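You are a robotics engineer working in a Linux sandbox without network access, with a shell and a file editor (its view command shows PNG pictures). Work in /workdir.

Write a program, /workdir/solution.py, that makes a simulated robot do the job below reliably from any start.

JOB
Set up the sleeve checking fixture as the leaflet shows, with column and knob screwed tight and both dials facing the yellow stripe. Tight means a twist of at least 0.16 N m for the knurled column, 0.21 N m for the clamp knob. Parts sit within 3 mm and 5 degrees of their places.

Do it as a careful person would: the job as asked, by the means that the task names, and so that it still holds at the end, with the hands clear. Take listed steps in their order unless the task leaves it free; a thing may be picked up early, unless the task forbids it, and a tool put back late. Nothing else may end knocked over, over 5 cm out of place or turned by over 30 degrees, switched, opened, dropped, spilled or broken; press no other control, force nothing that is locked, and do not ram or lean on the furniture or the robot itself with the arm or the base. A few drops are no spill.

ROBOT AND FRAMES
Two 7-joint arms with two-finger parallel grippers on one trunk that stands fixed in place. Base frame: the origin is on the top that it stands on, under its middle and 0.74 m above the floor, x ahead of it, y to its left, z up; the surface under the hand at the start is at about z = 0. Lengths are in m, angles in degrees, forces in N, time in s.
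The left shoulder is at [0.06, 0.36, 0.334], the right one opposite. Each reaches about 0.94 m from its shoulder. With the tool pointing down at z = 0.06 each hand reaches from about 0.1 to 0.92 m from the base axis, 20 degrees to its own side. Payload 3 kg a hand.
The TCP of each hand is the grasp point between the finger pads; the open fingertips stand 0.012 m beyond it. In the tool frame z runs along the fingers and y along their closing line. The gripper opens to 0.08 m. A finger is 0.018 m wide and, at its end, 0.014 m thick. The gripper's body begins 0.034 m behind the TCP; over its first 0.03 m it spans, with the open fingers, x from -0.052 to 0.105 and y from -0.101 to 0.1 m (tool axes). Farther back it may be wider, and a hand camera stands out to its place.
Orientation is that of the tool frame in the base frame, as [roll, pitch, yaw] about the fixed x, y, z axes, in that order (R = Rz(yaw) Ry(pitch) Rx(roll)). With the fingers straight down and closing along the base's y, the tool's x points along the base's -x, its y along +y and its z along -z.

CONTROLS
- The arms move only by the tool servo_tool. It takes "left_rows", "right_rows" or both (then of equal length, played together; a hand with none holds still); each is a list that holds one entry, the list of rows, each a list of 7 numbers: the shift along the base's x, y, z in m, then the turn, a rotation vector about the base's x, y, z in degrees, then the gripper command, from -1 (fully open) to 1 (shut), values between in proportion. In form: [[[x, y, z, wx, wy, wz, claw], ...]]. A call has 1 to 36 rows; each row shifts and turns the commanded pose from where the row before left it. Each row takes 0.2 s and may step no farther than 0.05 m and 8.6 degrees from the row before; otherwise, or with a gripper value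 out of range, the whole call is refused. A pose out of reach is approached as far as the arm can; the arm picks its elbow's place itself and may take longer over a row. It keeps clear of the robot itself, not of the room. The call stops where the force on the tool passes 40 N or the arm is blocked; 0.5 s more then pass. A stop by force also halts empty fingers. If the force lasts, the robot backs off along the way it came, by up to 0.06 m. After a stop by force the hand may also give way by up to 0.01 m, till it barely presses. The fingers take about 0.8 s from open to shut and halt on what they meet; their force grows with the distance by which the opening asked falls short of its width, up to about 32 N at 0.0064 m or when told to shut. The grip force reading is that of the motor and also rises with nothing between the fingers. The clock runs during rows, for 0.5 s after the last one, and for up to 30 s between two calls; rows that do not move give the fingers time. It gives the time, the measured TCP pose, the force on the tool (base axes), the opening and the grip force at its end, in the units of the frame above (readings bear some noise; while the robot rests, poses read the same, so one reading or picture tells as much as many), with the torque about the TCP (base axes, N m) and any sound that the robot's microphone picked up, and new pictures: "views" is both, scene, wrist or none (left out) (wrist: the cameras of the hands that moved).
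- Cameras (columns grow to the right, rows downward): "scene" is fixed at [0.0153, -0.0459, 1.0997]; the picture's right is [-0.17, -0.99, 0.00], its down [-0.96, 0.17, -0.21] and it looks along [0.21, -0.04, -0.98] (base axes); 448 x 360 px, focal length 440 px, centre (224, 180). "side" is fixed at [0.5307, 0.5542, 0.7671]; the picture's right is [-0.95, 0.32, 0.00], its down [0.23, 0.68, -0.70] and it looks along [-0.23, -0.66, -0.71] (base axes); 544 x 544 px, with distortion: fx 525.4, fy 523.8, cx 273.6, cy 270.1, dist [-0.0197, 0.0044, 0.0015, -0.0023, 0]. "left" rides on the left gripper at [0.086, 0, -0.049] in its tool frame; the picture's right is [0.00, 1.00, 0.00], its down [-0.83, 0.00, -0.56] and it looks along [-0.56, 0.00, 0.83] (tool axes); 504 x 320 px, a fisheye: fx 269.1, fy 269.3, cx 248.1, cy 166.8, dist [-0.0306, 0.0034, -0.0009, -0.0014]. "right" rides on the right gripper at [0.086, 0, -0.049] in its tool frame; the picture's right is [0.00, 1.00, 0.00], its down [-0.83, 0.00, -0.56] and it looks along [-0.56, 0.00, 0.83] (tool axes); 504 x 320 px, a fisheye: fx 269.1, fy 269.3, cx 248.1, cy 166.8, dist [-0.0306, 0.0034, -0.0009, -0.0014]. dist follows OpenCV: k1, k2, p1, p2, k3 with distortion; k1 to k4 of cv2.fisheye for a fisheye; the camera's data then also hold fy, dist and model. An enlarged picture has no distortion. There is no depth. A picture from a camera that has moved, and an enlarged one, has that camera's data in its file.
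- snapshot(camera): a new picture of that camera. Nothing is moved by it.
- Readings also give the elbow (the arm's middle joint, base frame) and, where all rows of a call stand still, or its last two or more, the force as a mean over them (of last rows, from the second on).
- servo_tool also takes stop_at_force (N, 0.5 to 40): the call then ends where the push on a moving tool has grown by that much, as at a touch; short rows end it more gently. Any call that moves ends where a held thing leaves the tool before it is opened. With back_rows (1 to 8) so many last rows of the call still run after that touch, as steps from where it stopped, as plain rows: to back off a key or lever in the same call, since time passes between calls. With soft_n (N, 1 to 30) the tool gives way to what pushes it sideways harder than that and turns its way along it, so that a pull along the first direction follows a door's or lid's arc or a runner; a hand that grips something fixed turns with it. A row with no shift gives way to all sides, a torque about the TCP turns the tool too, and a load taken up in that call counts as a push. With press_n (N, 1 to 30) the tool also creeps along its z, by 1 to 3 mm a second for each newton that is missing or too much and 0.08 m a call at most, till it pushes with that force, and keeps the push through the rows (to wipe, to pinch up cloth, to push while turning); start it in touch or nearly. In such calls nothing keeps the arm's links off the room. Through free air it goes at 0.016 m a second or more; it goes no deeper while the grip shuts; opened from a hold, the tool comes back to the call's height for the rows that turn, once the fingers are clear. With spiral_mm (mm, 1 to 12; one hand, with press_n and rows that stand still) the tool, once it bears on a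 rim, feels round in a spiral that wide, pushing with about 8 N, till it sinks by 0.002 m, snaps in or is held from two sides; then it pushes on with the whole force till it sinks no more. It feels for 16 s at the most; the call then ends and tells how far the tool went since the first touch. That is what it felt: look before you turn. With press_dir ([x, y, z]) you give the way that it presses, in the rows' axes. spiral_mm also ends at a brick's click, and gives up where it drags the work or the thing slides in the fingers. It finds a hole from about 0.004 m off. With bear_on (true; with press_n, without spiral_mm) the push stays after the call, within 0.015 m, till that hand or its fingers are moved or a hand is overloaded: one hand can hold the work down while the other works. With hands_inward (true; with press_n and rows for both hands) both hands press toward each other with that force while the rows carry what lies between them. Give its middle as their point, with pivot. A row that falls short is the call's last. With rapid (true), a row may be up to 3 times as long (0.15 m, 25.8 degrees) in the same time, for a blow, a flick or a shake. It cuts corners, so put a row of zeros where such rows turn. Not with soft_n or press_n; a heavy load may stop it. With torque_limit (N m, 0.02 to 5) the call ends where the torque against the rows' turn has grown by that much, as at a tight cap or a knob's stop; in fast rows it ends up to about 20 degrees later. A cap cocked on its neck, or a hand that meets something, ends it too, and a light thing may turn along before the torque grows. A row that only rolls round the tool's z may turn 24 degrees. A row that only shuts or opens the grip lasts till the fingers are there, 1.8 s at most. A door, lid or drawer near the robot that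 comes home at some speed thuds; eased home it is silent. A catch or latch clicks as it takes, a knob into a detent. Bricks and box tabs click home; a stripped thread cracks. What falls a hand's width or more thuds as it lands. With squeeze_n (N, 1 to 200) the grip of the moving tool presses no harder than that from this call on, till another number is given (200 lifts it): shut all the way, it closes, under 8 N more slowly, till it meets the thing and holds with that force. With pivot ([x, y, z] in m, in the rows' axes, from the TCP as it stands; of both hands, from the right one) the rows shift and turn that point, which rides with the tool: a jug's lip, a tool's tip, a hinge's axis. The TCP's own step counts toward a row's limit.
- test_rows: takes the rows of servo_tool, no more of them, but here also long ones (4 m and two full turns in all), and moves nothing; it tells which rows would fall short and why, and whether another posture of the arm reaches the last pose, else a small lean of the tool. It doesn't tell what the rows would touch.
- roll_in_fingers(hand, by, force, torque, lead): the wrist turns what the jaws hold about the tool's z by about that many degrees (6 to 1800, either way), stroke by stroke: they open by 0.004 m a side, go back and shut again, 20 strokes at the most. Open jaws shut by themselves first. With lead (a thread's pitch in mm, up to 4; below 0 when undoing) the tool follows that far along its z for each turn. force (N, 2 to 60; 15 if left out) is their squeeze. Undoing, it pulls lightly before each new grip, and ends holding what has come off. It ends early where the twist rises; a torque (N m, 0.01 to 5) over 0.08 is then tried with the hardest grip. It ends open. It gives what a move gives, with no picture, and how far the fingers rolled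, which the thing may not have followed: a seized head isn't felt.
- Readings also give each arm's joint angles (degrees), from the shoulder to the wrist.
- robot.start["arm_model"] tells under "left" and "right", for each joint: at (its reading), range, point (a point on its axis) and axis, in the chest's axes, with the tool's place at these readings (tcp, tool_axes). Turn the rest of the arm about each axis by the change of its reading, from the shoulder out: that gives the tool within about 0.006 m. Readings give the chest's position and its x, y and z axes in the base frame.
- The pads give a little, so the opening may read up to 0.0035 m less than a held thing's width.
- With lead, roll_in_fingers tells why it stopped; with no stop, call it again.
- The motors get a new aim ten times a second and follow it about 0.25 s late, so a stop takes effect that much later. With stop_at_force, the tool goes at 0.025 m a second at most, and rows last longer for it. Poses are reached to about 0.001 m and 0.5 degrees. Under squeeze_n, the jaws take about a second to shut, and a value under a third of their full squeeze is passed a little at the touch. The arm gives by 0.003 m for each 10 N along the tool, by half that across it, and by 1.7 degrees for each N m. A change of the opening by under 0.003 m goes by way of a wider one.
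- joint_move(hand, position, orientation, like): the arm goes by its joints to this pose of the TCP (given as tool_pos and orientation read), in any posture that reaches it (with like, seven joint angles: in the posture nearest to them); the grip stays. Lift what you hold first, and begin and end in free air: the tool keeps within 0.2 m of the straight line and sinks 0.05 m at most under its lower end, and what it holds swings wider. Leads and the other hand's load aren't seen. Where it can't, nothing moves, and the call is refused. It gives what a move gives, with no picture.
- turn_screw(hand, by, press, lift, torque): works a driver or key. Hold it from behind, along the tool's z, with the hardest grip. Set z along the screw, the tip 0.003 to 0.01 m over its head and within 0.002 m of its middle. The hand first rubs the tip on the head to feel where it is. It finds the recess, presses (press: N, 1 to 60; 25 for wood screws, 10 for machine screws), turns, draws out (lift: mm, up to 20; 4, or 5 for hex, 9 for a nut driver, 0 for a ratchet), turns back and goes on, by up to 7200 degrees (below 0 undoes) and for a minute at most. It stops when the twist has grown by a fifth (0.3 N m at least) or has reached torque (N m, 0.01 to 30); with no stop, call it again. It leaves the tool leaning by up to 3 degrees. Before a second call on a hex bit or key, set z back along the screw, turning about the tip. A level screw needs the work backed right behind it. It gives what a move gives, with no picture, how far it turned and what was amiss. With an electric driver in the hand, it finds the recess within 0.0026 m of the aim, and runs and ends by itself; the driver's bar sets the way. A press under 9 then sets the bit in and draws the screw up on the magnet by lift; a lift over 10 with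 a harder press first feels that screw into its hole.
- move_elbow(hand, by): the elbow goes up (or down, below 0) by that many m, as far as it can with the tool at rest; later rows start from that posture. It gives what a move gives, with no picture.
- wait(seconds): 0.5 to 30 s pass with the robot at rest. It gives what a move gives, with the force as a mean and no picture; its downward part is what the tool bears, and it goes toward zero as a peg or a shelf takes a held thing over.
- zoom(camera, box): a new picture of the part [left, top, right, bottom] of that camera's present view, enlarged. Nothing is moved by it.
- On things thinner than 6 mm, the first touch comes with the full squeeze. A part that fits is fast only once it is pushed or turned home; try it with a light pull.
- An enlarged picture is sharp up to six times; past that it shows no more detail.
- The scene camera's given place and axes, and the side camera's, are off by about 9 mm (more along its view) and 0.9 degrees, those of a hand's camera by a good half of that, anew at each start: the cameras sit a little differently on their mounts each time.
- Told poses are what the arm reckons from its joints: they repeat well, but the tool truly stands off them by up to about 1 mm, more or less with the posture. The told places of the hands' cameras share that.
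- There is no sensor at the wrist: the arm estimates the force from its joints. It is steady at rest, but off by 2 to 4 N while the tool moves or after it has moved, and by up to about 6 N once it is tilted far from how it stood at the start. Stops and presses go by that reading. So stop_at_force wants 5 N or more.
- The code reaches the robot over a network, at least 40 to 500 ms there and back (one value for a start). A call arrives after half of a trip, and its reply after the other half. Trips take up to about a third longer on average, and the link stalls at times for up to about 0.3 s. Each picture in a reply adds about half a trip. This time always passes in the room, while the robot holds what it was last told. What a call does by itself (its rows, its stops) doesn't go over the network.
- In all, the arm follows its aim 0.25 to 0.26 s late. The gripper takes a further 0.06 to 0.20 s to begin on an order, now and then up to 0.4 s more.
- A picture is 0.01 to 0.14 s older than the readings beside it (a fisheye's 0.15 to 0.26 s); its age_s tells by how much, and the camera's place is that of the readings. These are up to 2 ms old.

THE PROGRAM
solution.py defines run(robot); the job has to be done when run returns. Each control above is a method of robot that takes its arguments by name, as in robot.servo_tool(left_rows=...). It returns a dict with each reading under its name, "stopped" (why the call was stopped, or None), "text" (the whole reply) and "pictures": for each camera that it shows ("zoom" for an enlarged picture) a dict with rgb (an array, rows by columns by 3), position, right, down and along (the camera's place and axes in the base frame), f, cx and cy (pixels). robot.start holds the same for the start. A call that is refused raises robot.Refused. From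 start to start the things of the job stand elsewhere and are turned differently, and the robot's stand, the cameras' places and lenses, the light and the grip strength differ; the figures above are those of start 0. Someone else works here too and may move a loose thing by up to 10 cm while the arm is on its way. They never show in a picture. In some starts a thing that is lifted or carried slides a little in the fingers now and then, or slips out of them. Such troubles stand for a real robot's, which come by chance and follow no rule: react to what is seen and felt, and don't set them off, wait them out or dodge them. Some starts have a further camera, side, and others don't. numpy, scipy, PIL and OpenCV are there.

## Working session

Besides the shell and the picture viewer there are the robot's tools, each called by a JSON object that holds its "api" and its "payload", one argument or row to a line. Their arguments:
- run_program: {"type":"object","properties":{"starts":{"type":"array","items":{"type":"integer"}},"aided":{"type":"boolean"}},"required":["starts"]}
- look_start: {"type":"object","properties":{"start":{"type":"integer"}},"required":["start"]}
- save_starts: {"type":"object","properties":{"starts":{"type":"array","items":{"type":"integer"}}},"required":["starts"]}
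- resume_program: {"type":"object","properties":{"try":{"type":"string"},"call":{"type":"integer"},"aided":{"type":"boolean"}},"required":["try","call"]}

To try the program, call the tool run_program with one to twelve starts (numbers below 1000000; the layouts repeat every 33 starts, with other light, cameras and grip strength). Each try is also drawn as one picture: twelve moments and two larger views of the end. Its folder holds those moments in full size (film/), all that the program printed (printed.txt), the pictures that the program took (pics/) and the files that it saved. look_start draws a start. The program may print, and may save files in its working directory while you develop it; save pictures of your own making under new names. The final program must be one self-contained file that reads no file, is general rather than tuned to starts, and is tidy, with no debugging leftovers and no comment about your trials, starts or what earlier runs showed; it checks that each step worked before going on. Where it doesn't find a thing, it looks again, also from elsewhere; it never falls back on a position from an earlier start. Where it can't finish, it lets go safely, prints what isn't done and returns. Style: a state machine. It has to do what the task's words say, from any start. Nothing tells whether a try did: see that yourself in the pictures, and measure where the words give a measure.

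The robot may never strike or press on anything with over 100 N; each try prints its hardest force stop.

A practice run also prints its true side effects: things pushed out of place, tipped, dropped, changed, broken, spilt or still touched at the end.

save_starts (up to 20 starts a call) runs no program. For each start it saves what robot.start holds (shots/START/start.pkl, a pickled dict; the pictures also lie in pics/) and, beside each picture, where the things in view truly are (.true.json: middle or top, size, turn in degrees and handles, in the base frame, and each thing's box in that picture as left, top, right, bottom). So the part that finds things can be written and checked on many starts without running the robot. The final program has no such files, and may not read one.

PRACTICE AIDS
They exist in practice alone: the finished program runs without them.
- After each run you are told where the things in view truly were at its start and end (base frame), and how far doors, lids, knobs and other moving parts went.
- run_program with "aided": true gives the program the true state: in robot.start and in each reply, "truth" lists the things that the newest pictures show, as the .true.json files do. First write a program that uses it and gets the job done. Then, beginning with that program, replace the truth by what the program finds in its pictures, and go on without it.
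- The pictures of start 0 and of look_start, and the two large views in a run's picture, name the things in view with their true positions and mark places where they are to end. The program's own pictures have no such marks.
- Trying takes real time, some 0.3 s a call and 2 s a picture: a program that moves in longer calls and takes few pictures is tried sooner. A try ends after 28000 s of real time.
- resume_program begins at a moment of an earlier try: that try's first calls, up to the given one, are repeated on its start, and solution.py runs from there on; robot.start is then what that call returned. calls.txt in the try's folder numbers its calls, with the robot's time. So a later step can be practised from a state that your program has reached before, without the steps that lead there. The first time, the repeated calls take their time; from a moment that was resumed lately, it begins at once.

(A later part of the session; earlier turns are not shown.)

```bash
cd /workdir && cp -r src bak/src_0541 && cat src/a_head.py src/b_shapes.py src/bb_parts.py
```

```text
"""Sets up the sleeve checking fixture with a two-armed robot."""
import itertools
from contextlib import suppress
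from dataclasses import dataclass, field
from enum import Enum, auto
from functools import cache, cached_property

import cv2
import numpy as np
from scipy.optimize import least_squares
from scipy.spatial.transform import Rotation

MM = 0.001
X, Y, Z = np.eye(3)


# ---------------------------------------------------------------- poses

def dot(a, b):
    return np.einsum("...i,...i->...", a, b)


def unit(v):
    v = np.asarray(v, float)
    return v / (np.sqrt(dot(v, v))[..., None] + 1e-12)


def turn(axis, degrees):
    return Rotation.from_rotvec(unit(axis) * np.radians(degrees)).as_matrix()


def pose(position=(0, 0, 0), rotation=None):
    T = np.eye(4)
    T[:3, 3] = position
    if rotation is not None:
        T[:3, :3] = rotation
    return T


def inverse(T):
    return pose(-T[:3, :3].T @ T[:3, 3], T[:3, :3].T)


def apply(T, points):
    return np.asarray(points) @ T[:3, :3].T + T[:3, 3]


def apply_all(poses, vectors, shift=True):
    return vectors @ poses[:, :3, :3].transpose(0, 2, 1) + (poses[:, None, :3, 3] if shift else 0)


def shifted(T, by):
    return pose(T[:3, 3] + by, T[:3, :3])


def axes(z, x):
    """The rotation with this z axis whose x axis is nearest to x."""
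    z = unit(z)
    y = unit(np.cross(z, x))
    return np.column_stack([np.cross(y, z), y, z])


def aligning(a, b):
    """The smallest rotation that takes direction a to direction b."""
    return turn(np.cross(a, b) + 1e-12 * Y, angle(a, b))


def angle(a, b):
    return float(np.degrees(np.arccos(np.clip(unit(a) @ unit(b), -1, 1))))


def heading(degrees):
    return np.array([np.cos(np.radians(degrees)), np.sin(np.radians(degrees)), 0.0])


def rotation_vector(R):
    return Rotation.from_matrix(R).as_rotvec()


def nudge(step):
    """The pose of a small step: three shifts, then a rotation vector."""
    return pose(step[:3], Rotation.from_rotvec(step[3:]).as_matrix())


def distance(a, b):
    return float(np.linalg.norm(np.asarray(a) - np.asarray(b)))


def lean(T):
    """How many degrees the pose's z axis is off the vertical, either way up."""
    return min(angle(T[:3, 2], Z), angle(T[:3, 2], -Z))


def upright(T):
    return pose(T[:3, 3], aligning(T[:3, 2], Z) @ T[:3, :3])


SPINS = np.array([pose(rotation=turn(Z, degrees)) for degrees in range(0, 360, 15)])


# ---------------------------------------------------------------- shapes

@dataclass
class Solid:
    """A box, or a cylinder about its z axis. half holds its half sizes, bores the x, y and radius of its holes."""
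    pose: np.ndarray
    half: np.ndarray
    round: bool = False
    bores: tuple = ()

    def moved(self, T):
        return Solid(T @ self.pose, self.half, self.round, self.bores)

    def local(self, points):
        """The x, y and z of the points in the solid's frame."""
        points = np.asarray(points, float)
        turned_back = self.pose[:3, :3].T @ (points - self.pose[:3, 3]).reshape(-1, 3).T
        return turned_back.reshape(3, *points.shape[:-1])

    def gap(self, points):
        """Signed distance of the points from the surface."""
        x, y, z = np.abs(self.local(points))
        if self.round:
            x, y = np.sqrt(x * x + y * y), 0.0
        x, y, z = x - self.half[0], y - self.half[1], z - self.half[2]
        outside = np.sqrt(np.maximum(x, 0) ** 2 + np.maximum(y, 0) ** 2 + np.maximum(z, 0) ** 2)
        return outside + np.minimum(np.maximum(np.maximum(x, y), z), 0)

    def hides(self, points, eye, slack=0.3 * MM):
        """Whether the solid stands between each point and the eye."""
        starts, half = self.local(points), self.half - slack
        ways = [end - start + 1e-12 for start, end in zip(starts, self.local(eye))]
        first, last = 0.0, 1.0
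        for k in (2,) if self.round else (0, 1, 2):
            middle, reach = -starts[k] / ways[k], half[k] / np.abs(ways[k])
            first, last = np.maximum(first, middle - reach), np.minimum(last, middle + reach)
        if self.round:
            (x, y, _), (dx, dy, _) = starts, ways
            length = dx * dx + dy * dy
            middle = -(x * dx + y * dy) / length
            reach = np.sqrt(np.maximum(middle ** 2 - (x * x + y * y - half[0] ** 2) / length, 0))
            first, last = np.maximum(first, middle - reach), np.minimum(last, middle + reach)
        return first < last

    def conceals(self, points, eye):
        """Whether each point lies behind the solid or down a bore; nothing can hide in the material itself."""
        x, y, _ = self.local(points)
        free = self.gap(points) > 0
        for at_x, at_y, radius in self.bores:
            free |= np.hypot(x - at_x, y - at_y) < radius + 1.5 * MM
        return free & self.hides(points, eye)

    def skin(self, spacing):
        """Points spread over the surface."""
        ticks = [np.linspace(-h, h, int(np.ceil(2 * h / spacing)) + 1) for h in self.half]
        if self.round:
            points = []
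            for r in ticks[0][ticks[0] >= -1e-9]:
                around = np.linspace(0, 2 * np.pi, int(2 * np.pi * r / spacing) + 6, endpoint=False)
                for z in (ticks[2] if r > self.half[0] - 1e-9 else ticks[2][[0, -1]]):
                    points.append(np.column_stack([r * np.cos(around), r * np.sin(around), 0 * around + z]))
            return apply(self.pose, np.vstack(points))
        grid = np.stack(np.meshgrid(*ticks), axis=-1).reshape(-1, 3)
        return apply(self.pose, grid[(np.abs(grid) > self.half - 1e-9).any(axis=1)])


def box(xs, ys, zs):
    """The box between these limits in mm."""
    limits = np.sort(np.array([xs, ys, zs], float), axis=1) * MM
    return Solid(pose(limits.mean(axis=1)), (limits[:, 1] - limits[:, 0]) / 2)


def cylinder(radius, zs, at=(0, 0)):
    """The upright cylinder of these measures in mm."""
    solid = box((at[0] - radius, at[0] + radius), (at[1] - radius, at[1] + radius), zs)
    solid.round = True
    return solid


def rod(start, end, radius):
    """The cylinder round a line, reaching a little beyond its ends."""
    half = distance(start, end) / 2 + 0.7 * radius
    return Solid(pose((start + end) / 2, aligning(Z, end - start)), np.array([radius, radius, half]), True)


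def clearance(solids, points, radii=0.0, reach=0.05):
    """The least gap, up to reach, between the solids and balls; the last axis but one counts the balls."""
    gaps = np.full(points.shape[:-1], reach)
    flat = points.reshape(-1, 3)
    low, high = flat.min(axis=0), flat.max(axis=0)
    for solid in solids:
        extent = np.abs(solid.pose[:3, :3]) @ solid.half + reach + np.max(radii)
        if (solid.pose[:3, 3] + extent > low).all() and (solid.pose[:3, 3] - extent < high).all():
            gaps = np.minimum(gaps, solid.gap(points) - radii)
    return gaps.min(axis=-1)


class Shape:
    """What a thing looks like and the room it takes up; built from measures in mm.

    An edge sample is a point, its direction, the normals of the two faces that meet there and
    the weight it has when both faces are seen. A patch is a point on a face with its colour.
    The spine is a stretch of the z axis inside a shiny rod, which shows glints rather than an outline.
    """

    def __init__(self, spacing=2.0, spine=()):
        self.spacing, self.spine = spacing, np.outer(spine, MM * Z)
        self.solids, self.edge_list, self.patch_list = [], [], []

    def add_edges(self, frame, points, directions, one, other, weight):
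        points = np.asarray(points, float)
        vectors = [np.broadcast_to(v, points.shape) @ frame[:3, :3].T for v in (directions, one, other)]
        self.edge_list.append(np.column_stack([apply(frame, points * MM), *vectors, np.full(len(points), weight)]))

    def add_patches(self, frame, points, normals, colour):
        if colour:
            normals = np.broadcast_to(normals, np.shape(points)) @ frame[:3, :3].T
            self.patch_list.append((apply(frame, np.asarray(points) * MM), normals, colour))

    def spokes(self, radius):
        around = np.linspace(0, 2 * np.pi, max(12, int(2 * np.pi * radius / self.spacing)), endpoint=False)
        return np.column_stack([np.cos(around), np.sin(around), 0 * around])

    def circle(self, radius, centre, weight=1.0, normal=Z):
        """A circle drawn on, or a hole in, a level face."""
        out = self.spokes(radius)
        self.add_edges(np.eye(4), out * radius + centre, np.cross(Z, out), normal, normal, weight)
        return self

    def bore(self, radius, at):
        """A hole down into the shape's first block."""
        block = self.solids[0]
        block.bores += ((*(MM * np.array(at) - block.pose[:2, 3]), MM * radius),)

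    def line(self, start, end, one=Z, other=Z, weight=1.0):
        count = max(2, int(distance(start, end) / self.spacing))
        points = np.linspace(start, end, count + 2)[1:-1]
        self.add_edges(np.eye(4), points, unit(np.subtract(end, start)), one, other, weight)
        return self

    def outline(self, corners, normal=Z, weight=1.0):
        """A polygon drawn on a face."""
        for start, end in zip(corners, corners[1:] + corners[:1]):
            self.line(start, end, normal, normal, weight)
        return self

    def block(self, xs, ys, zs, colour=None, crease=0.5):
        self.solids.append(box(xs, ys, zs))
        limits = np.array([xs, ys, zs], float)
        for along in range(3):
            a, b = (along + 1) % 3, (along + 2) % 3
            for i, j in itertools.product((0, 1), repeat=2):
                ends = limits.T.copy()
                ends[:, a], ends[:, b] = limits[a, i], limits[b, j]
                self.line(*ends, np.eye(3)[a] * (2 * i - 1), np.eye(3)[b] * (2 * j - 1), crease)
        grid = np.meshgrid(np.linspace(*xs, 14)[1:-1], np.linspace(*ys, 8)[1:-1])
        for level, normal in zip(zs, (-Z, Z)):
            self.add_patches(np.eye(4), np.column_stack([grid[0].ravel(), grid[1].ravel(), np.full(72, level)]),
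                             normal, colour)
        return self

    def lathe(self, profile, solids, frame=np.eye(4), crease=0.5):
        """A turned body. The profile goes (radius, height, colour from here on) outward, up and inward."""
        self.solids += [cylinder(r, (low, high)).moved(frame) for r, low, high in solids]
        corners = np.array([corner[:2] for corner in profile], float)
        steps = np.diff(corners, axis=0)
        normals = unit(np.column_stack([steps[:, 1], -steps[:, 0]]))
        for k, (radius, height) in enumerate(corners):
            if radius > 0:
                out = self.spokes(radius)
                one, other = (normals[np.clip(i, 0, len(normals) - 1)] for i in (k - 1, k))
                self.add_edges(frame, out * radius + Z * height, np.cross(Z, out), out * one[0] + Z * one[1],
                               out * other[0] + Z * other[1], crease)
        for corner, step, normal, entry in zip(corners, steps, normals, profile):
            count = int(np.linalg.norm(step) / self.spacing)
            for radius, height in corner + step * ((np.arange(count) + 0.5) / max(count, 1))[:, None]:
                out = self.spokes(radius / 2)
                self.add_patches(frame, out * radius + Z * height, out * normal[0] + Z * normal[1],
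                                 entry[2] if len(entry) > 2 else None)
                if normal[0] > 0.99:
                    out = np.array([heading(a) for a in range(0, 360, 10)])
                    self.add_edges(frame, out * radius + Z * height, Z, out @ turn(Z, 5), out @ turn(Z, -5), 0)
        return self

    def done(self):
        random = np.random.default_rng(0)
        edges = random.permutation(np.vstack(self.edge_list))
        self.points, self.directions, self.one, self.other = np.split(edges[:, :12], 4, axis=1)
        self.crease = edges[:, 12]
        self.patches = {}
        for colour in {entry[2] for entry in self.patch_list}:
            chosen = [entry for entry in self.patch_list if entry[2] == colour]
            points, normals = (np.vstack([entry[k] for entry in chosen]) for k in (0, 1))
            some = random.random(len(points)) < 120 / sum(len(entry[0]) for entry in self.patch_list)
            self.patches[colour] = points[some], normals[some]
        self.middle = (self.points.min(axis=0) + self.points.max(axis=0)) / 2
        self.radius = np.linalg.norm(self.points - self.middle, axis=1).max()
        self.loose = self.radius < 0.1
        self.skin = np.vstack([solid.skin(max(4 * MM, self.radius / 12)) for solid in self.solids])
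        self.balls = self.covering_balls()
        return self

    def covering_balls(self):
        sizes = np.ptp(self.skin, axis=0)
        ordered = self.skin[np.argsort(self.skin[:, sizes.argmax()])]
        pieces = np.array_split(ordered, int(round(sizes.max() / np.median(sizes))))
        middles = [(piece.min(axis=0) + piece.max(axis=0)) / 2 for piece in pieces]
        return np.array([[*middle, np.linalg.norm(piece - middle, axis=1).max()]
                         for piece, middle in zip(pieces, middles)])

    def placed(self, T):
        return [solid.moved(T) for solid in self.solids]

    def hides_own(self, points, eye):
        hidden = np.zeros(points.shape[:-1], bool)
        for solid in self.solids:
            hidden |= solid.hides(points, eye) & (solid.gap(points) > -0.8 * MM)
        return hidden


# ---------------------------------------------------------------- the things of the job, in mm

BASE_TOP = 22
BASE_HOLES = {"rest": [(-28, 0), (14, 24.25), (14, -24.25)], "centre": (0, 0), "pillar": (0, -76), "stud": (0, 76)}
LABEL = (-53.7, -42.3), (-60.3, 60.3)
YELLOW_PATCHES = [box((-56, -40), (-63, 63), (21, 23)), box((-60, -56), (-107, 107), (0, 22))]
PIN_BLOCK_TOP = 19
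PIN_BLOCK_HOLES = [("pillar", 5, 50, 13), ("spigot", 5, -50, 22), ("bush", 68, 40, 13), ("bush", 68, -40, 13),
                   ("button", -55, 62, 10), ("button", -55, 0, 10), ("button", -55, -62, 10)]
BUSH_SPACING = 26.5
DIAL_CENTRE = 64
LEAFLET_PANEL = 80.3
LEAFLET_SLOPE = pose((-96 * MM, 0, 3 * MM), turn(Y, -60))


def rectangle(xs, ys, z):
    return [(xs[0], ys[0], z), (xs[1], ys[0], z), (xs[1], ys[1], z), (xs[0], ys[1], z)]


def base_shape():
    """The stripe is on the -x side."""
    shape = Shape().block((-57.7, 50.3), (-105, 105), (0, BASE_TOP), crease=0.1)
    shape.solids += [box((-57.7, 50.3), (-128, 128), (0, 6)), cylinder(5, (0, 36), BASE_HOLES["stud"])]
    shape.solids += [cylinder(5, (0, 11), (x, y)) for x in (-42, 34) for y in (-118, 118)]
    for hole in (*BASE_HOLES["rest"], BASE_HOLES["centre"], BASE_HOLES["pillar"]):
        shape.circle(7.4, (*hole, BASE_TOP)).bore(5.3, hole)
    return shape.outline(rectangle(*LABEL, BASE_TOP)).done()


def pin_block_shape():
    shape = Shape(3).block((-92, 92), (-95, 95), (0, PIN_BLOCK_TOP), crease=0.2)
    for kind, x, y, ring in PIN_BLOCK_HOLES:
        radius = 7.3 if kind == "bush" else 5.7
        shape.circle(ring, (x, y, PIN_BLOCK_TOP)).circle(radius, (x, y, PIN_BLOCK_TOP)).bore(radius, (x, y))
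    return shape.done()


def parts_board_shape():
    shape = Shape(3).block((-122, 122), (-120, 120), (0, 8), crease=0.2).block((71, 103), (-75, 75), (8, 48))
    for y in (75, -45):
        shape.block((-112, -72), (y - 5, y + 5), (8, 18))
    for x, y, z, radius in ((3, 0, 8, 31), (-2, 85, 8, 16), (10, -85.5, 8, 20), (-44, -85.5, 8, 16),
                            (87, 42, 48, 4.5), (87, -42, 48, 4.5)):
        shape.circle(radius, (x, y, z))
    return shape.done()


def leaflet_shape():
    """A sheet that leans away from the robot, with its grid of panels."""
    sheet = Shape(5).outline(rectangle((0, 297), (-210, 210), 0)).outline(rectangle((7.5, 269), (-200, 200), 0))
    for x in (95, 183):
        sheet.line((x, -200, 0), (x, 200, 0))
    for y in LEAFLET_PANEL * np.array([-1.5, -0.5, 0.5, 1.5]):
        sheet.line((95, y, 0), (269, y, 0))
    shape = Shape()
    for edges in sheet.edge_list:
        shape.add_edges(LEAFLET_SLOPE, edges[:, :3] / MM, edges[:, 3:6], Z, Z, 1.0)
    shape.solids = [box((0, 302), (-214, 214), (-150, 3)).moved(LEAFLET_SLOPE), box((-97, 97), (-210, 210), (0, 4))]
    return shape.done()


def bridge_shape():
    shape = Shape().block((-14, 14), (-92, 92), (0, 12), "blue", crease=0.3)
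    for y, radius in ((76, 5.5), (BUSH_SPACING, 7.1)):
        for side, (z, normal) in itertools.product((-1, 1), ((0, -Z), (12, Z))):
            shape.circle(radius, (0, side * y, z), normal=normal)
    return shape.done()


def dial_shape():
    """The stem runs up the z axis from the tip, and the face looks along -x."""
    shape = Shape(1.5, range(2, 37, 2))
    shape.lathe([(1, 0), (2, 1), (2, 13), (4, 14), (4, 37), (6.5, 37), (6.5, 43)],
                [(2, 0, 13), (4, 13, 37), (6.5, 37, 44)])
    shape.lathe([(3.5, 85), (3.5, 91.5), (0, 92)], [(3.5, 84, 92)])
    return shape.lathe([(0, -9, "shiny"), (19.5, -9), (20.5, -8), (20.5, 3), (22, 3, "dark"), (22, 9, "dark"),
                        (19.3, 9, "light"), (0, 9)], [(20.5, -9, 9), (22, 3, 9)],
                       pose(Z * DIAL_CENTRE * MM, turn(Y, -90)), 0.3).done()


def knob_shape():
    shape = Shape(1.5).circle(5, (0, 0, 0), 4, -Z)
    return shape.lathe([(5, 0, "red"), (16.4, 0, "red"), (16.4, 16.5, "red"), (14, 19), (0, 19)],
                       [(16.4, 0, 19)]).done()


def turned(profile, solids, spacing=1.5):
    return Shape(spacing).lathe(profile, solids).done()


SHAPES = {
    "base": base_shape(), "pin block": pin_block_shape(), "parts board": parts_board_shape(),
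    "leaflet": leaflet_shape(), "bridge": bridge_shape(), "dial": dial_shape(), "knob": knob_shape(),
    "button": turned([(0, 0), (3.8, 0), (5, 1.2), (5, 13), (7, 13, "brass"), (7, 23.2), (6.2, 24, "brass"), (0, 24)],
                     [(5, 0, 24), (7, 13, 24)], 1.0),
    "spigot": turned([(0, 0), (3.8, 0), (5, 1.2), (5, 13, "orange"), (18.6, 13, "orange"), (18.6, 32),
                      (16.6, 34, "orange"), (0, 34)], [(5, 0, 34), (18.6, 13, 34)]),
    "column": turned([(5, 0, "dark"), (13, 0, "dark"), (13, 58, "dark"), (5, 58), (5, 88), (4, 89, "grey"), (0, 89)],
                     [(13, 0, 58), (5, 58, 89)]),
    "pillar": turned([(0, 0), (5, 0), (5, 13), (10, 13), (10, 71, "grey"), (4.9, 71), (4.9, 85), (3.1, 88, "grey"),
                      (0, 88)], [(5, 0, 13), (10, 13, 71), (4.9, 71, 88)]),
    "sleeve": turned([(19, 0), (28, 0), (28, 19, "green"), (28, 24), (28, 30, "grey"), (25, 30), (25, 24, "grey"),
                      (19.2, 18.3), (19, 0)], [(28, 0, 30)]),
    "washer": turned([(5.3, 0), (13, 0), (13, 7.4), (12.4, 8, "grey"), (5.6, 8), (5.3, 0)], [(13, 0, 8)], 1.2),
    "bush": turned([(4.3, 0, "brass"), (6.8, 0, "brass"), (6.8, 11, "brass"), (10, 11, "brass"), (10, 19.4),
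                    (9.4, 20, "brass"), (5.2, 20), (4.3, 19), (4.3, 0)], [(6.8, 0, 20), (10, 11, 20)], 1.0),
}
```

```bash
cd /workdir && cat src/c_arm.py src/d_vision.py
```

```text
# ---------------------------------------------------------------- arm kinematics

EASY_POSTURE = np.radians([0, -10, 0, 120, 0, 50, -30])
JOINT_MARGIN = np.radians(5)
FULL_OPENING = 80 * MM
TOOL_DOWN = np.diag([-1.0, 1.0, -1.0])
CAMERA_ON_TOOL = MM * np.array([86, 0, -49])
PALM = [box((-23, 23), (-93, 93), (-100, -34)), box((-23, 23), (-101, 101), (-100, -41)),
        box((-32, 32), (-70, 70), (-100, -42)), box((-54, -30), (-18, 18), (-84, -47)),
        box((30, 96), (-8, 8), (-95, -62)),
        box((-15, 15), (-9.5, 17), (-38, -8.5)).moved(pose(CAMERA_ON_TOOL, axes((-0.56, 0, 0.83), Y)))]
WRIST_BALLS = MM * np.array([(0, 0, -135, 55), (0, 0, -200, 58), (0, 0, -245, 52)])
HAND_BALLS = MM * np.array([(0, 0, -5, 22), (0, 42, -8, 26), (0, -42, -8, 26), (0, 0, -68, 50), (0, 66, -66, 46),
                            (0, -66, -66, 46), (52, 0, -76, 24), (96, 0, -70, 26)])


def fingers(opening):
    inner = opening / 2 / MM
    return [box((-half, half), side * np.array([inner + near, inner + far]), zs) for side in (-1, 1)
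            for half, near, far, zs in ((9, 0, 14.5, (-6, 12)), (10.5, 2, 20, (-20, -6)), (10.5, 2, 26, (-36, -20)))]


class Arm:
    """Forward and inverse kinematics, for many postures at once."""

    def __init__(self, model, chest):
        self.at = np.radians(model["at"])
        self.low, self.high = np.radians(model["range"]).T
        self.points = np.array(model["point"]) + chest
        self.axes = unit(model["axis"])
        tool_axes = np.array(model["tool_axes"])
        self.tool = pose(np.array(model["tcp"]) + chest, axes(tool_axes[2], tool_axes[0]))
        self.cross = np.array([np.cross(np.eye(3), a) for a in self.axes])

    def chain(self, q):
        """Joint points, joint axes and tool pose of postures q (n by 7)."""
        n = len(q)
        R, p = np.tile(np.eye(3), (n, 1, 1)), np.zeros((n, 3))
        points, directions = np.empty((n, 7, 3)), np.empty((n, 7, 3))
        for j in range(7):
            points[:, j] = R @ self.points[j] + p
            directions[:, j] = R @ self.axes[j]
            a, K = (q[:, j] - self.at[j])[:, None, None], self.cross[j]
            R = R @ (np.eye(3) + np.sin(a) * K + (1 - np.cos(a)) * (K @ K))
            p = points[:, j] - R @ self.points[j]
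        T = np.tile(np.eye(4), (n, 1, 1))
        T[:, :3, :3] = R @ self.tool[:3, :3]
        T[:, :3, 3] = R @ self.tool[:3, 3] + p
        return points, directions, T

    def solve(self, goals, q, rounds=40, ease=0.15):
        """Postures near q that reach the goal poses, and which of them do."""
        q = np.array(q, float)
        low, high = self.low + JOINT_MARGIN, self.high - JOINT_MARGIN
        for k in range(rounds + 1):
            points, directions, T = self.chain(q)
            spin = rotation_vector(goals[:, :3, :3] @ T[:, :3, :3].transpose(0, 2, 1))
            error = np.hstack([goals[:, :3, 3] - T[:, :3, 3], 0.25 * spin])
            if k == rounds:
                return q, np.linalg.norm(error, axis=1) < 1 * MM
            J = np.concatenate([np.cross(directions, T[:, None, :3, 3] - points), 0.25 * directions], axis=2)
            free = np.where((q <= low) | (q >= high), 0.05, 1.0) if k % 4 else np.ones_like(q)
            drift = -free * self.strain_slope(q) * (ease if k < rounds - 6 else 0)
            rest = error - np.einsum("nji,nj->ni", J, drift)
            A = np.einsum("nji,nj,njk->nik", J, free, J) + 2e-4 * np.eye(6)
            step = drift + free * np.einsum("nji,ni->nj", J, np.linalg.solve(A, rest[..., None])[..., 0])
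            step *= np.minimum(1, 0.4 / (np.abs(step).max(axis=1, keepdims=True) + 1e-9))
            q = np.clip(q + step, low, high)

    def strain(self, q):
        """How awkward postures are: elbow off to the side, joints near their ends, forearm folded onto its side."""
        near = np.maximum(0, 1 - np.minimum(q - self.low, self.high - q) / 0.5)
        folded = np.maximum(0, q[:, 3] - 2.7) * np.sin(q[:, 4]) ** 2
        return 0.5 * q[:, 2] ** 2 + 0.35 * q[:, 4] ** 2 + 2 * (near ** 2).sum(axis=1) + 25 * folded

    def strain_slope(self, q):
        slope = 8 * (np.maximum(0, 1 - (self.high - q) / 0.5) - np.maximum(0, 1 - (q - self.low) / 0.5))
        return np.clip(slope + q * [0, 0, 1, 0, 0.5, 0, 0], -2, 2)

    def seeds(self, goals):
        """Starting postures for each goal: facing it, the last joint either way round."""
        away = goals[:, :2, 3] - self.points[0, :2]
        q = np.tile(EASY_POSTURE, (len(goals), 1))
        q[:, 0] = np.clip(np.arctan2(away[:, 1], away[:, 0]) * self.axes[0, 2], -2.5, 2.5)
        result = []
        for roll, wrist in ((-2.6, 0), (-0.8, 0), (1.0, 0), (-1.8, 1.3), (0.3, 1.3), (-1.8, -1.3), (0.3, -1.3)):
            q[:, 6], q[:, 4] = roll, wrist
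            result.append(q.copy())
        for roll, wrist in ((-2.0, 2.2), (1.0, 2.2), (-2.5, -2.2), (0.3, -2.2)):
            q[:, 1], q[:, 3], q[:, 4], q[:, 5], q[:, 6] = 0.3, 2.8, wrist, 0.0, roll
            result.append(q.copy())
        return np.stack(result, axis=1)

    def postures(self, goals):
        """For each goal pose, several postures and their strain (infinite where it is missed)."""
        seeds = self.seeds(goals)
        n, k = seeds.shape[:2]
        q, reached = self.solve(np.repeat(goals, k, axis=0), seeds.reshape(-1, 7))
        return q.reshape(n, k, 7), np.where(reached, self.strain(q), np.inf).reshape(n, k)

    def roughly_in_reach(self, tools):
        """How far the wrist is inside the shell round the shoulder that it can reach."""
        spans = np.linalg.norm(tools[:, :3, 3] - 0.21 * tools[:, :3, 2] - self.points[1], axis=1)
        return np.minimum(spans - 0.32, 0.74 - spans)

    def roll_left(self, q):
        """How many degrees the last joint can still turn the tool forward about its z."""
        forward = self.axes[6] @ self.tool[:3, 2] > 0
        return np.degrees(self.high[6] - q[6] if forward else q[6] - self.low[6])

    def balls(self, q, carried=np.zeros((0, 4))):
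        """Centres and radii of balls that cover the arm from the elbow on, and those that the tool carries."""
        points, directions, T = self.chain(q)
        elbow, wrist, bulge = points[:, 3], points[:, 4], 0.07 * directions[:, 5]
        links = [points[:, 2], elbow, (2 * elbow + wrist) / 3, (elbow + 2 * wrist) / 3, wrist, wrist + bulge,
                 wrist - bulge]
        on_tool = np.vstack([WRIST_BALLS, carried])
        return (np.concatenate([np.stack(links, axis=1), apply_all(T, on_tool[:, :3])], axis=1),
                np.r_[0.1, 0.11, 0.1, 0.1, 0.065, 0.06, 0.06, on_tool[:, 3]])

    def links(self, q):
        points, directions, T = (value[0] for value in self.chain(q[None]))
        return [rod(points[1] - 0.085 * directions[1], points[1] + 0.085 * directions[1], 0.07),
                rod(points[1], points[2], 0.085), rod(points[2], points[3], 0.1), rod(points[3], points[4], 0.085),
                rod(points[4] - 0.06 * directions[5], points[4] + 0.06 * directions[5], 0.06),
                rod(apply(T, -0.14 * Z), apply(T, -0.23 * Z), 0.055)]

    def stand(self):
        """The foot and the column on it."""
        x, y, z = self.points[0] / MM
        return [cylinder(76, (0, 140), (x, y)), box((x - 160, x - 20), (y - 96, y + 96), (0, 110)),
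                cylinder(68, (140, z + 60), (x, y))]


# ---------------------------------------------------------------- pictures

DIRECTIONS = 8
VIEW_ERROR = 1.0 * MM
WOOD, PALE, DARK, BRASS, ORANGE, RED, BLUE, GREEN, GLARE = range(9)
COLOURS = {"light": [PALE, WOOD], "dark": [DARK], "grey": [PALE, DARK], "shiny": [PALE, DARK, WOOD], "brass": [BRASS],
           "orange": [ORANGE], "red": [RED], "blue": [BLUE], "green": [GREEN]}


def camera_pose(data):
    return pose(data["position"], axes(data["along"], data["right"]))


def tints(rgb):
    """Red over green, green over blue, and brightness, as logarithms."""
    r, g, b = cv2.split(np.log(cv2.GaussianBlur(rgb.astype(np.float32), (0, 0), 1.2) + 8))
    return cv2.merge([r - g, g - b, (r + g + b) / 3])


@dataclass
class Calibration:
    """How a camera truly sits on its mount, how far its arm stands off its readings, and how wood looks to it."""
    mount_fix: np.ndarray = field(default_factory=lambda: np.eye(4))
    offset: np.ndarray = field(default_factory=lambda: np.zeros(3))
    wood: np.ndarray = field(default_factory=lambda: np.array([0.28, 0.35, 4.7]))

    def learn_wood(self, pictures):
        samples = np.vstack([tints(picture.rgb)[::8, ::8].reshape(-1, 3) for picture in pictures])
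        for window in (0.16, 0.1, 0.07):
            like_wood = samples[(np.abs(samples - self.wood)[:, :2] < window).all(axis=1)]
            if len(like_wood) > 500:
                self.wood = np.median(like_wood, axis=0)


class Picture:
    """An enlarged picture of a hand camera. Its blockers are the parts of the robot at that moment."""

    def __init__(self, data, calibration, blockers=()):
        self.rgb = np.asarray(data["rgb"])
        self.f, self.centre = data["f"], np.array([data["cx"], data["cy"]]) - 0.5
        self.size = np.array(self.rgb.shape[1::-1])
        self.told, self.calibration = camera_pose(data), calibration
        self.blockers = [solid for solid in blockers if solid.gap(self.told[:3, 3]) > 20 * MM]
        self.correction, self.doubt = np.zeros(3), VIEW_ERROR
        self.find_edges()

    @property
    def camera(self):
        return shifted(self.told @ self.calibration.mount_fix, self.calibration.offset + self.correction)

    @property
    def eye(self):
        return self.camera[:3, 3]

    @cached_property
    def colours(self):
        """The colour class of each pixel, judged against the wood."""
        u, v, light = cv2.split(tints(self.rgb) - self.calibration.wood.astype(np.float32))
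        rules = [((u < -0.5) & (v < -0.55), BLUE), ((u > 0.28) & (v < 0.2), RED), ((u < -0.33) & (v > -0.17), GREEN),
                 ((v > 0.16) & (u - 0.2 * v > 0.11), ORANGE), (v - np.maximum(u, -0.1) > 0.15, BRASS),
                 (self.rgb.max(axis=2) > 250, GLARE), ((u + v > -0.24) & (light > -0.8), WOOD), (light < -0.25, DARK)]
        return np.select(*zip(*rules), PALE).astype(np.uint8)

    def project(self, points):
        """Pixels and depths of points."""
        camera = self.camera
        p = (points - camera[:3, 3]) @ camera[:3, :3]
        depth = np.maximum(p[..., 2], 1e-3)
        return self.f * p[..., :2] / depth[..., None] + self.centre, depth

    def inside(self, pixels, border=3):
        column, row = pixels[..., 0], pixels[..., 1]
        return (column >= border) & (row >= border) & (column < self.size[0] - border) & (row < self.size[1] - border)

    def index(self, pixels):
        at = np.clip(np.rint(pixels), 0, self.size - 1).astype(int)
        return at[..., 1], at[..., 0]

    def on_level(self, pixels, height):
        """Where the rays through these pixels meet a level plane."""
        flat = (np.asarray(pixels, float) - self.centre) / self.f
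        rays = np.concatenate([flat, np.ones_like(flat[..., :1])], axis=-1) @ self.camera[:3, :3].T
        return self.eye + rays * ((height - self.eye[2]) / np.minimum(rays[..., 2:], -0.05))

    def shows(self, points, blockers=()):
        """Which points lie in the picture with nothing in front of them."""
        shown = self.inside(self.project(points)[0])
        if shown.any():
            near = points[shown]
            centre = near.mean(axis=0)
            radius = np.linalg.norm(near - centre, axis=1).max()
            hidden = np.zeros(len(near), bool)
            for solid in in_the_way([*self.blockers, *blockers], centre, radius, self.eye):
                hidden |= solid.conceals(near, self.eye)
            shown[shown] = ~hidden
        return shown

    def find_edges(self):
        """Finds thin edges and tables, for each pixel and direction, the nearest of them."""
        r, g, b = cv2.split(cv2.GaussianBlur(self.rgb.astype(np.float32), (0, 0), 1.1))
        channels = cv2.merge([(r + g + b) / 3, 1.3 * (r - g), g - b])
        light = cv2.GaussianBlur(channels[..., 0], (0, 0), 7) + 25
        dx, dy = (cv2.Sobel(channels, cv2.CV_32F, i, 1 - i, scale=1 / 8) for i in (1, 0))
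        xx, yy, xy = (dx * dx).sum(axis=2), (dy * dy).sum(axis=2), (dx * dy).sum(axis=2)
        across = 0.5 * np.arctan2(2 * xy, xx - yy)
        strength = np.sqrt((xx + yy + np.hypot(xx - yy, 2 * xy)) / 2) / light
        cols, rows = np.meshgrid(*(np.arange(n, dtype=np.float32) for n in self.size))
        c, s = np.cos(across), np.sin(across)
        before, after = (cv2.remap(strength, cols + k * c, rows + k * s, cv2.INTER_LINEAR) for k in (-1, 1))
        ridge = (strength >= before) & (strength > after) & (strength > max(0.009, 3.2 * np.median(strength)))
        _, labels, stats, _ = cv2.connectedComponentsWithStats(ridge.astype(np.uint8))
        ridge &= stats[labels, cv2.CC_STAT_AREA] >= 5
        offset = 0.5 * (before - after)[ridge] / (before + after - 2 * strength)[ridge]
        self.edge_normals = np.column_stack([c[ridge], s[ridge]])
        self.edges = np.column_stack([cols[ridge], rows[ridge]]) + offset[:, None] * self.edge_normals
        self.edge_table = np.vstack([[-1e4, -1e4], self.edges])
        self.claimed = np.zeros(len(self.edge_table), bool)
        self.nearest = np.zeros((DIRECTIONS, *ridge.shape), np.uint16)
        for k in range(DIRECTIONS):
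            alike = ridge & (np.cos(2 * (across - k * np.pi / DIRECTIONS)) > 0.68)
            if alike.any():
                _, labels = cv2.distanceTransformWithLabels((~alike).astype(np.uint8), cv2.DIST_L2, 3,
                                                            labelType=cv2.DIST_LABEL_PIXEL)
                self.nearest[k] = np.r_[0, np.flatnonzero(alike[ridge]) + 1][labels]

    def claim(self, shape, T):
        """Marks the edges that this thing accounts for, so that they aren't taken for a loose part."""
        if self.inside(self.project(apply(T, shape.points))[0]).sum() < 20:
            return
        fit = Fit(shape, [T], [self], spread=FIXED, samples=400).refine(2, 1)
        points, directions, weight = (values[0] for values in fit.edges_in(0, len(shape.points)))
        lines = np.zeros(self.rgb.shape[:2], np.uint8)
        ends = points[weight > 0, None] + 1.7 * MM * directions[weight > 0, None] * [[-1], [1]]
        pixels, depth = self.project(apply(fit.as_seen(0)[0], ends))
        if len(pixels):
            cv2.polylines(lines, np.rint(pixels).astype(np.int32), False, 1, int(2 + MM * self.f / depth.mean()))
            self.claimed[1:] |= lines[self.index(self.edges)] > 0

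    def match(self, points, directions, loose):
        """For model edges, in m: how far the nearest like edge is, its offset across, and that offset's direction."""
        R = self.camera[:3, :3]
        pixels, depth = self.project(points)
        flat = (pixels - self.centre) / self.f
        d = directions @ R
        normal = unit((d[..., :2] - flat * d[..., 2:])[..., ::-1] * [-1, 1])
        k = np.rint(np.arctan2(normal[..., 1], normal[..., 0]) * DIRECTIONS / np.pi).astype(int) % DIRECTIONS
        nearest = self.nearest[(k, *self.index(pixels))]
        miss = self.edge_table[nearest * ~(loose & self.claimed[nearest])] - pixels
        across = dot(miss, normal)
        away = np.maximum(np.abs(across), np.sqrt(dot(miss, miss)) - 0.7)
        slope = np.concatenate([normal, -dot(normal, flat)[..., None]], axis=-1)
        return away * depth / self.f, across * depth / self.f, slope @ R.T


def in_the_way(solids, centre, radius, eye):
    """The solids that may come between the eye and a ball."""
    if not solids:
        return []
    line = np.linspace(centre, eye, 16)
    reach = np.linspace(radius, 0, 16) + distance(centre, eye) / 30
    middles = np.array([solid.pose[:3, 3] for solid in solids])
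    sizes = np.linalg.norm([solid.half for solid in solids], axis=1)
    close = (np.linalg.norm(middles[:, None] - line, axis=2) < reach + sizes[:, None]).any(axis=1)
    return [solid for solid, near in zip(solids, close) if near and (solid.gap(line) < reach).any()]


# ---------------------------------------------------------------- fitting shapes to pictures

EDGE_ERROR = 0.14 * MM
FREE = (20, 20, 8, 30, 30, 30)
LEVEL = (20, 20, 0.02, 0.01, 0.01, 30)
FIXED = (0.02, 0.02, 0.02, 0.01, 0.01, 0.01)
FAINT_FIT, GOOD_FIT, FAIR_FIT, CLEAR_FIT = 0.3, 0.4, 0.48, 0.6


class Fit:
    """Draws many guesses of a shape's pose onto the pictures' edges at once.

    spread tells how far the truth may lie from a guess, in mm and degrees along and about the axes
    of frame. Each picture may be off as a whole by a little; that shift is fitted too.
    """

    colour_credit = 0.2

    def __init__(self, shape, guesses, pictures, blockers=(), spread=FREE, frame=np.eye(3), samples=120):
        self.shape, self.pictures, self.blockers, self.samples = shape, list(pictures), list(blockers), samples
        self.guesses = np.array(guesses)
        self.poses = self.guesses.copy()
        self.shifts = np.zeros((len(self.poses), len(self.pictures), 3))
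        spread = np.r_[np.multiply(spread[:3], MM), np.radians(spread[3:])]
        both = np.kron(np.eye(2), frame)
        self.trust = both @ np.diag(spread ** -2.0) @ both.T

    def middles(self, poses):
        return poses[:, :3, :3] @ self.shape.middle + poses[:, :3, 3]

    def as_seen(self, k):
        poses = self.poses.copy()
        poses[:, :3, 3] += self.shifts[:, k]
        return poses

    def local_eye(self, k):
        return np.einsum("hji,hj->hi", self.poses[:, :3, :3], self.pictures[k].eye - self.poses[:, :3, 3])

    def edges_in(self, k, count):
        """Edge samples that picture k should show of each pose, and their weights; all of them would sum to 1."""
        shape, eye = self.shape, self.local_eye(k)
        one, other = (eye @ n.T > dot(shape.points, n) for n in (shape.one, shape.other))
        weight = np.where(one != other, 1.0, one * shape.crease)
        chosen = np.argsort(weight == 0, axis=1, kind="stable")[:, :min(count, (weight > 0).sum(axis=1).max() + 1)]
        weight, points = np.take_along_axis(weight, chosen, axis=1), shape.points[chosen]
        weight[shape.hides_own(points, eye[:, None])] = 0
        weight /= weight.sum(axis=1, keepdims=True) + 1e-9
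        return points, shape.directions[chosen], weight * self.pictures[k].shows(apply_all(self.as_seen(k), points),
                                                                                 self.blockers)

    def match(self, k, points, directions):
        world = apply_all(self.as_seen(k), points)
        return world, *self.pictures[k].match(world, apply_all(self.poses, directions, False), self.shape.loose)

    def pixel_size(self, k):
        return np.linalg.norm(self.middles(self.poses) - self.pictures[k].eye, axis=1)[:, None] / self.pictures[k].f

    def refine(self, *reaches):
        """reaches are the distances in mm over which edges pull, stage by stage."""
        for reach in reaches:
            samples = [self.edges_in(k, self.samples) for k in range(len(self.pictures))]
            for _ in range(3):
                self.step(samples, reach * MM)
        return self

    def step(self, samples, reach):
        middles = self.middles(self.poses)
        back = np.hstack([self.middles(self.guesses) - middles,
                          rotation_vector(self.guesses[:, :3, :3] @ self.poses[:, :3, :3].transpose(0, 2, 1))])
        damping = np.diag(np.r_[np.ones(3), np.full(3, self.shape.radius ** 2)]) * 0.3 / reach ** 2
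        A, b = np.tile(self.trust + damping, (len(middles), 1, 1)), back @ self.trust
        eliminated = []
        for k, (points, directions, weight) in enumerate(samples):
            world, away, across, slope = self.match(k, points, directions)
            J = np.concatenate([slope, np.cross(world - middles[:, None], slope)], axis=-1)
            weight = weight / (1 + away ** 2 / (reach ** 2 + self.pixel_size(k) ** 2)) ** 2 / EDGE_ERROR ** 2
            H = (J * weight[..., None]).transpose(0, 2, 1) @ J
            g = np.einsum("hnk,hn->hk", J, weight * across)
            firmness = self.pictures[k].doubt ** -2
            give = np.linalg.inv(H[:, :3, :3] + firmness * np.eye(3))
            own = (give @ (g[:, :3] - firmness * self.shifts[:, k])[..., None])[..., 0]
            A += H - H[:, :, :3] @ give @ H[:, :3]
            b += g - (H[:, :, :3] @ own[..., None])[..., 0]
            eliminated.append((own, give @ H[:, :3]))
        step = np.linalg.solve(A, b[..., None])
        for k, (own, coupling) in enumerate(eliminated):
            self.shifts[:, k] += own - (coupling @ step)[..., 0]
        self.poses[:, :3, :3] = Rotation.from_rotvec(step[:, 3:, 0]).as_matrix() @ self.poses[:, :3, :3]
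        self.poses[:, :3, 3] = middles + step[:, :3, 0] - self.poses[:, :3, :3] @ self.shape.middle

    def edge_scores(self, slack=2.5 * MM):
        """For each pose: the share of its visible edges that is found, and how many whole views that rests on."""
        found, seen = np.zeros((2, len(self.poses)))
        for k in range(len(self.pictures)):
            points, directions, weight = self.edges_in(k, 2 * self.samples)
            away = self.match(k, points, directions)[1]
            close = np.exp(-0.5 * away ** 2 / (self.pixel_size(k) ** 2 + (0.2 * MM) ** 2))
            found += (weight * close).sum(axis=1) / (1 + (np.linalg.norm(self.shifts[:, k], axis=1) / slack) ** 4)
            seen += weight.sum(axis=1)
        return found / (seen + 0.15), seen

    def colour_scores(self):
        """For each pose: the share of its visible faces that has the right colour."""
        right, seen = np.full((2, len(self.poses)), 1e-3)
        for k, picture in enumerate(self.pictures):
            eye = self.local_eye(k)[:, None]
            for colour, (points, normals) in self.shape.patches.items():
                facing = dot(unit(eye - points), normals)
                local = np.broadcast_to(points, (len(eye), *points.shape))
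                world = apply_all(self.as_seen(k), local)
                classes = picture.colours[picture.index(picture.project(world)[0])]
                weight = facing * ((facing > 0.3) & ~self.shape.hides_own(local, eye) & (classes != GLARE)
                                   & picture.shows(world, self.blockers))
                right += (weight * np.isin(classes, COLOURS[colour])).sum(axis=1)
                seen += weight.sum(axis=1)
        return right / seen

    def spine_scores(self):
        """For each pose: the share of its visible spine along which some edge runs."""
        found, seen = np.ones((2, len(self.poses)))
        points = np.tile(self.shape.spine, (len(self.poses), 1, 1))
        for k, picture in enumerate(self.pictures if points.size else ()):
            world, away, _, _ = self.match(k, points, np.broadcast_to(Z, points.shape))
            shown = picture.shows(world, self.blockers) & ~self.shape.hides_own(points, self.local_eye(k)[:, None])
            found += (shown & (away < 2.5 * MM)).sum(axis=1)
            seen += shown.sum(axis=1)
        return found / seen

    def scores(self, slack=2.5 * MM):
        """How well the pictures bear out each pose; one upside down or sunk into the table is less likely."""
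        on_its_head = self.poses[:, 2, 2] < -0.7
        lowest = (self.poses[:, 2, :3] @ self.shape.points[:200].T).min(axis=1) + self.poses[:, 2, 3]
        return (self.edge_scores(slack)[0] * np.minimum(1.0, self.colour_credit + self.colour_scores())
                * (0.7 + 0.3 * self.spine_scores()) * (1 - 0.1 * on_its_head)
                * np.interp(lowest, [-25 * MM, -8 * MM], [0.5, 1.0]))

    def keep(self, count, slack=2.5 * MM):
        """Keeps the best poses, best first."""
        self.score = self.scores(slack)
        best = np.argsort(-self.score)[:count]
        self.guesses, self.poses, self.shifts, self.score = (
            values[best] for values in (self.guesses, self.poses, self.shifts, self.score))
        return self


class CloseFit(Fit):
    """A fit of a thing whose place is already known; seen from close by, gloss may hide much of its colour."""
    colour_credit = 0.55
```

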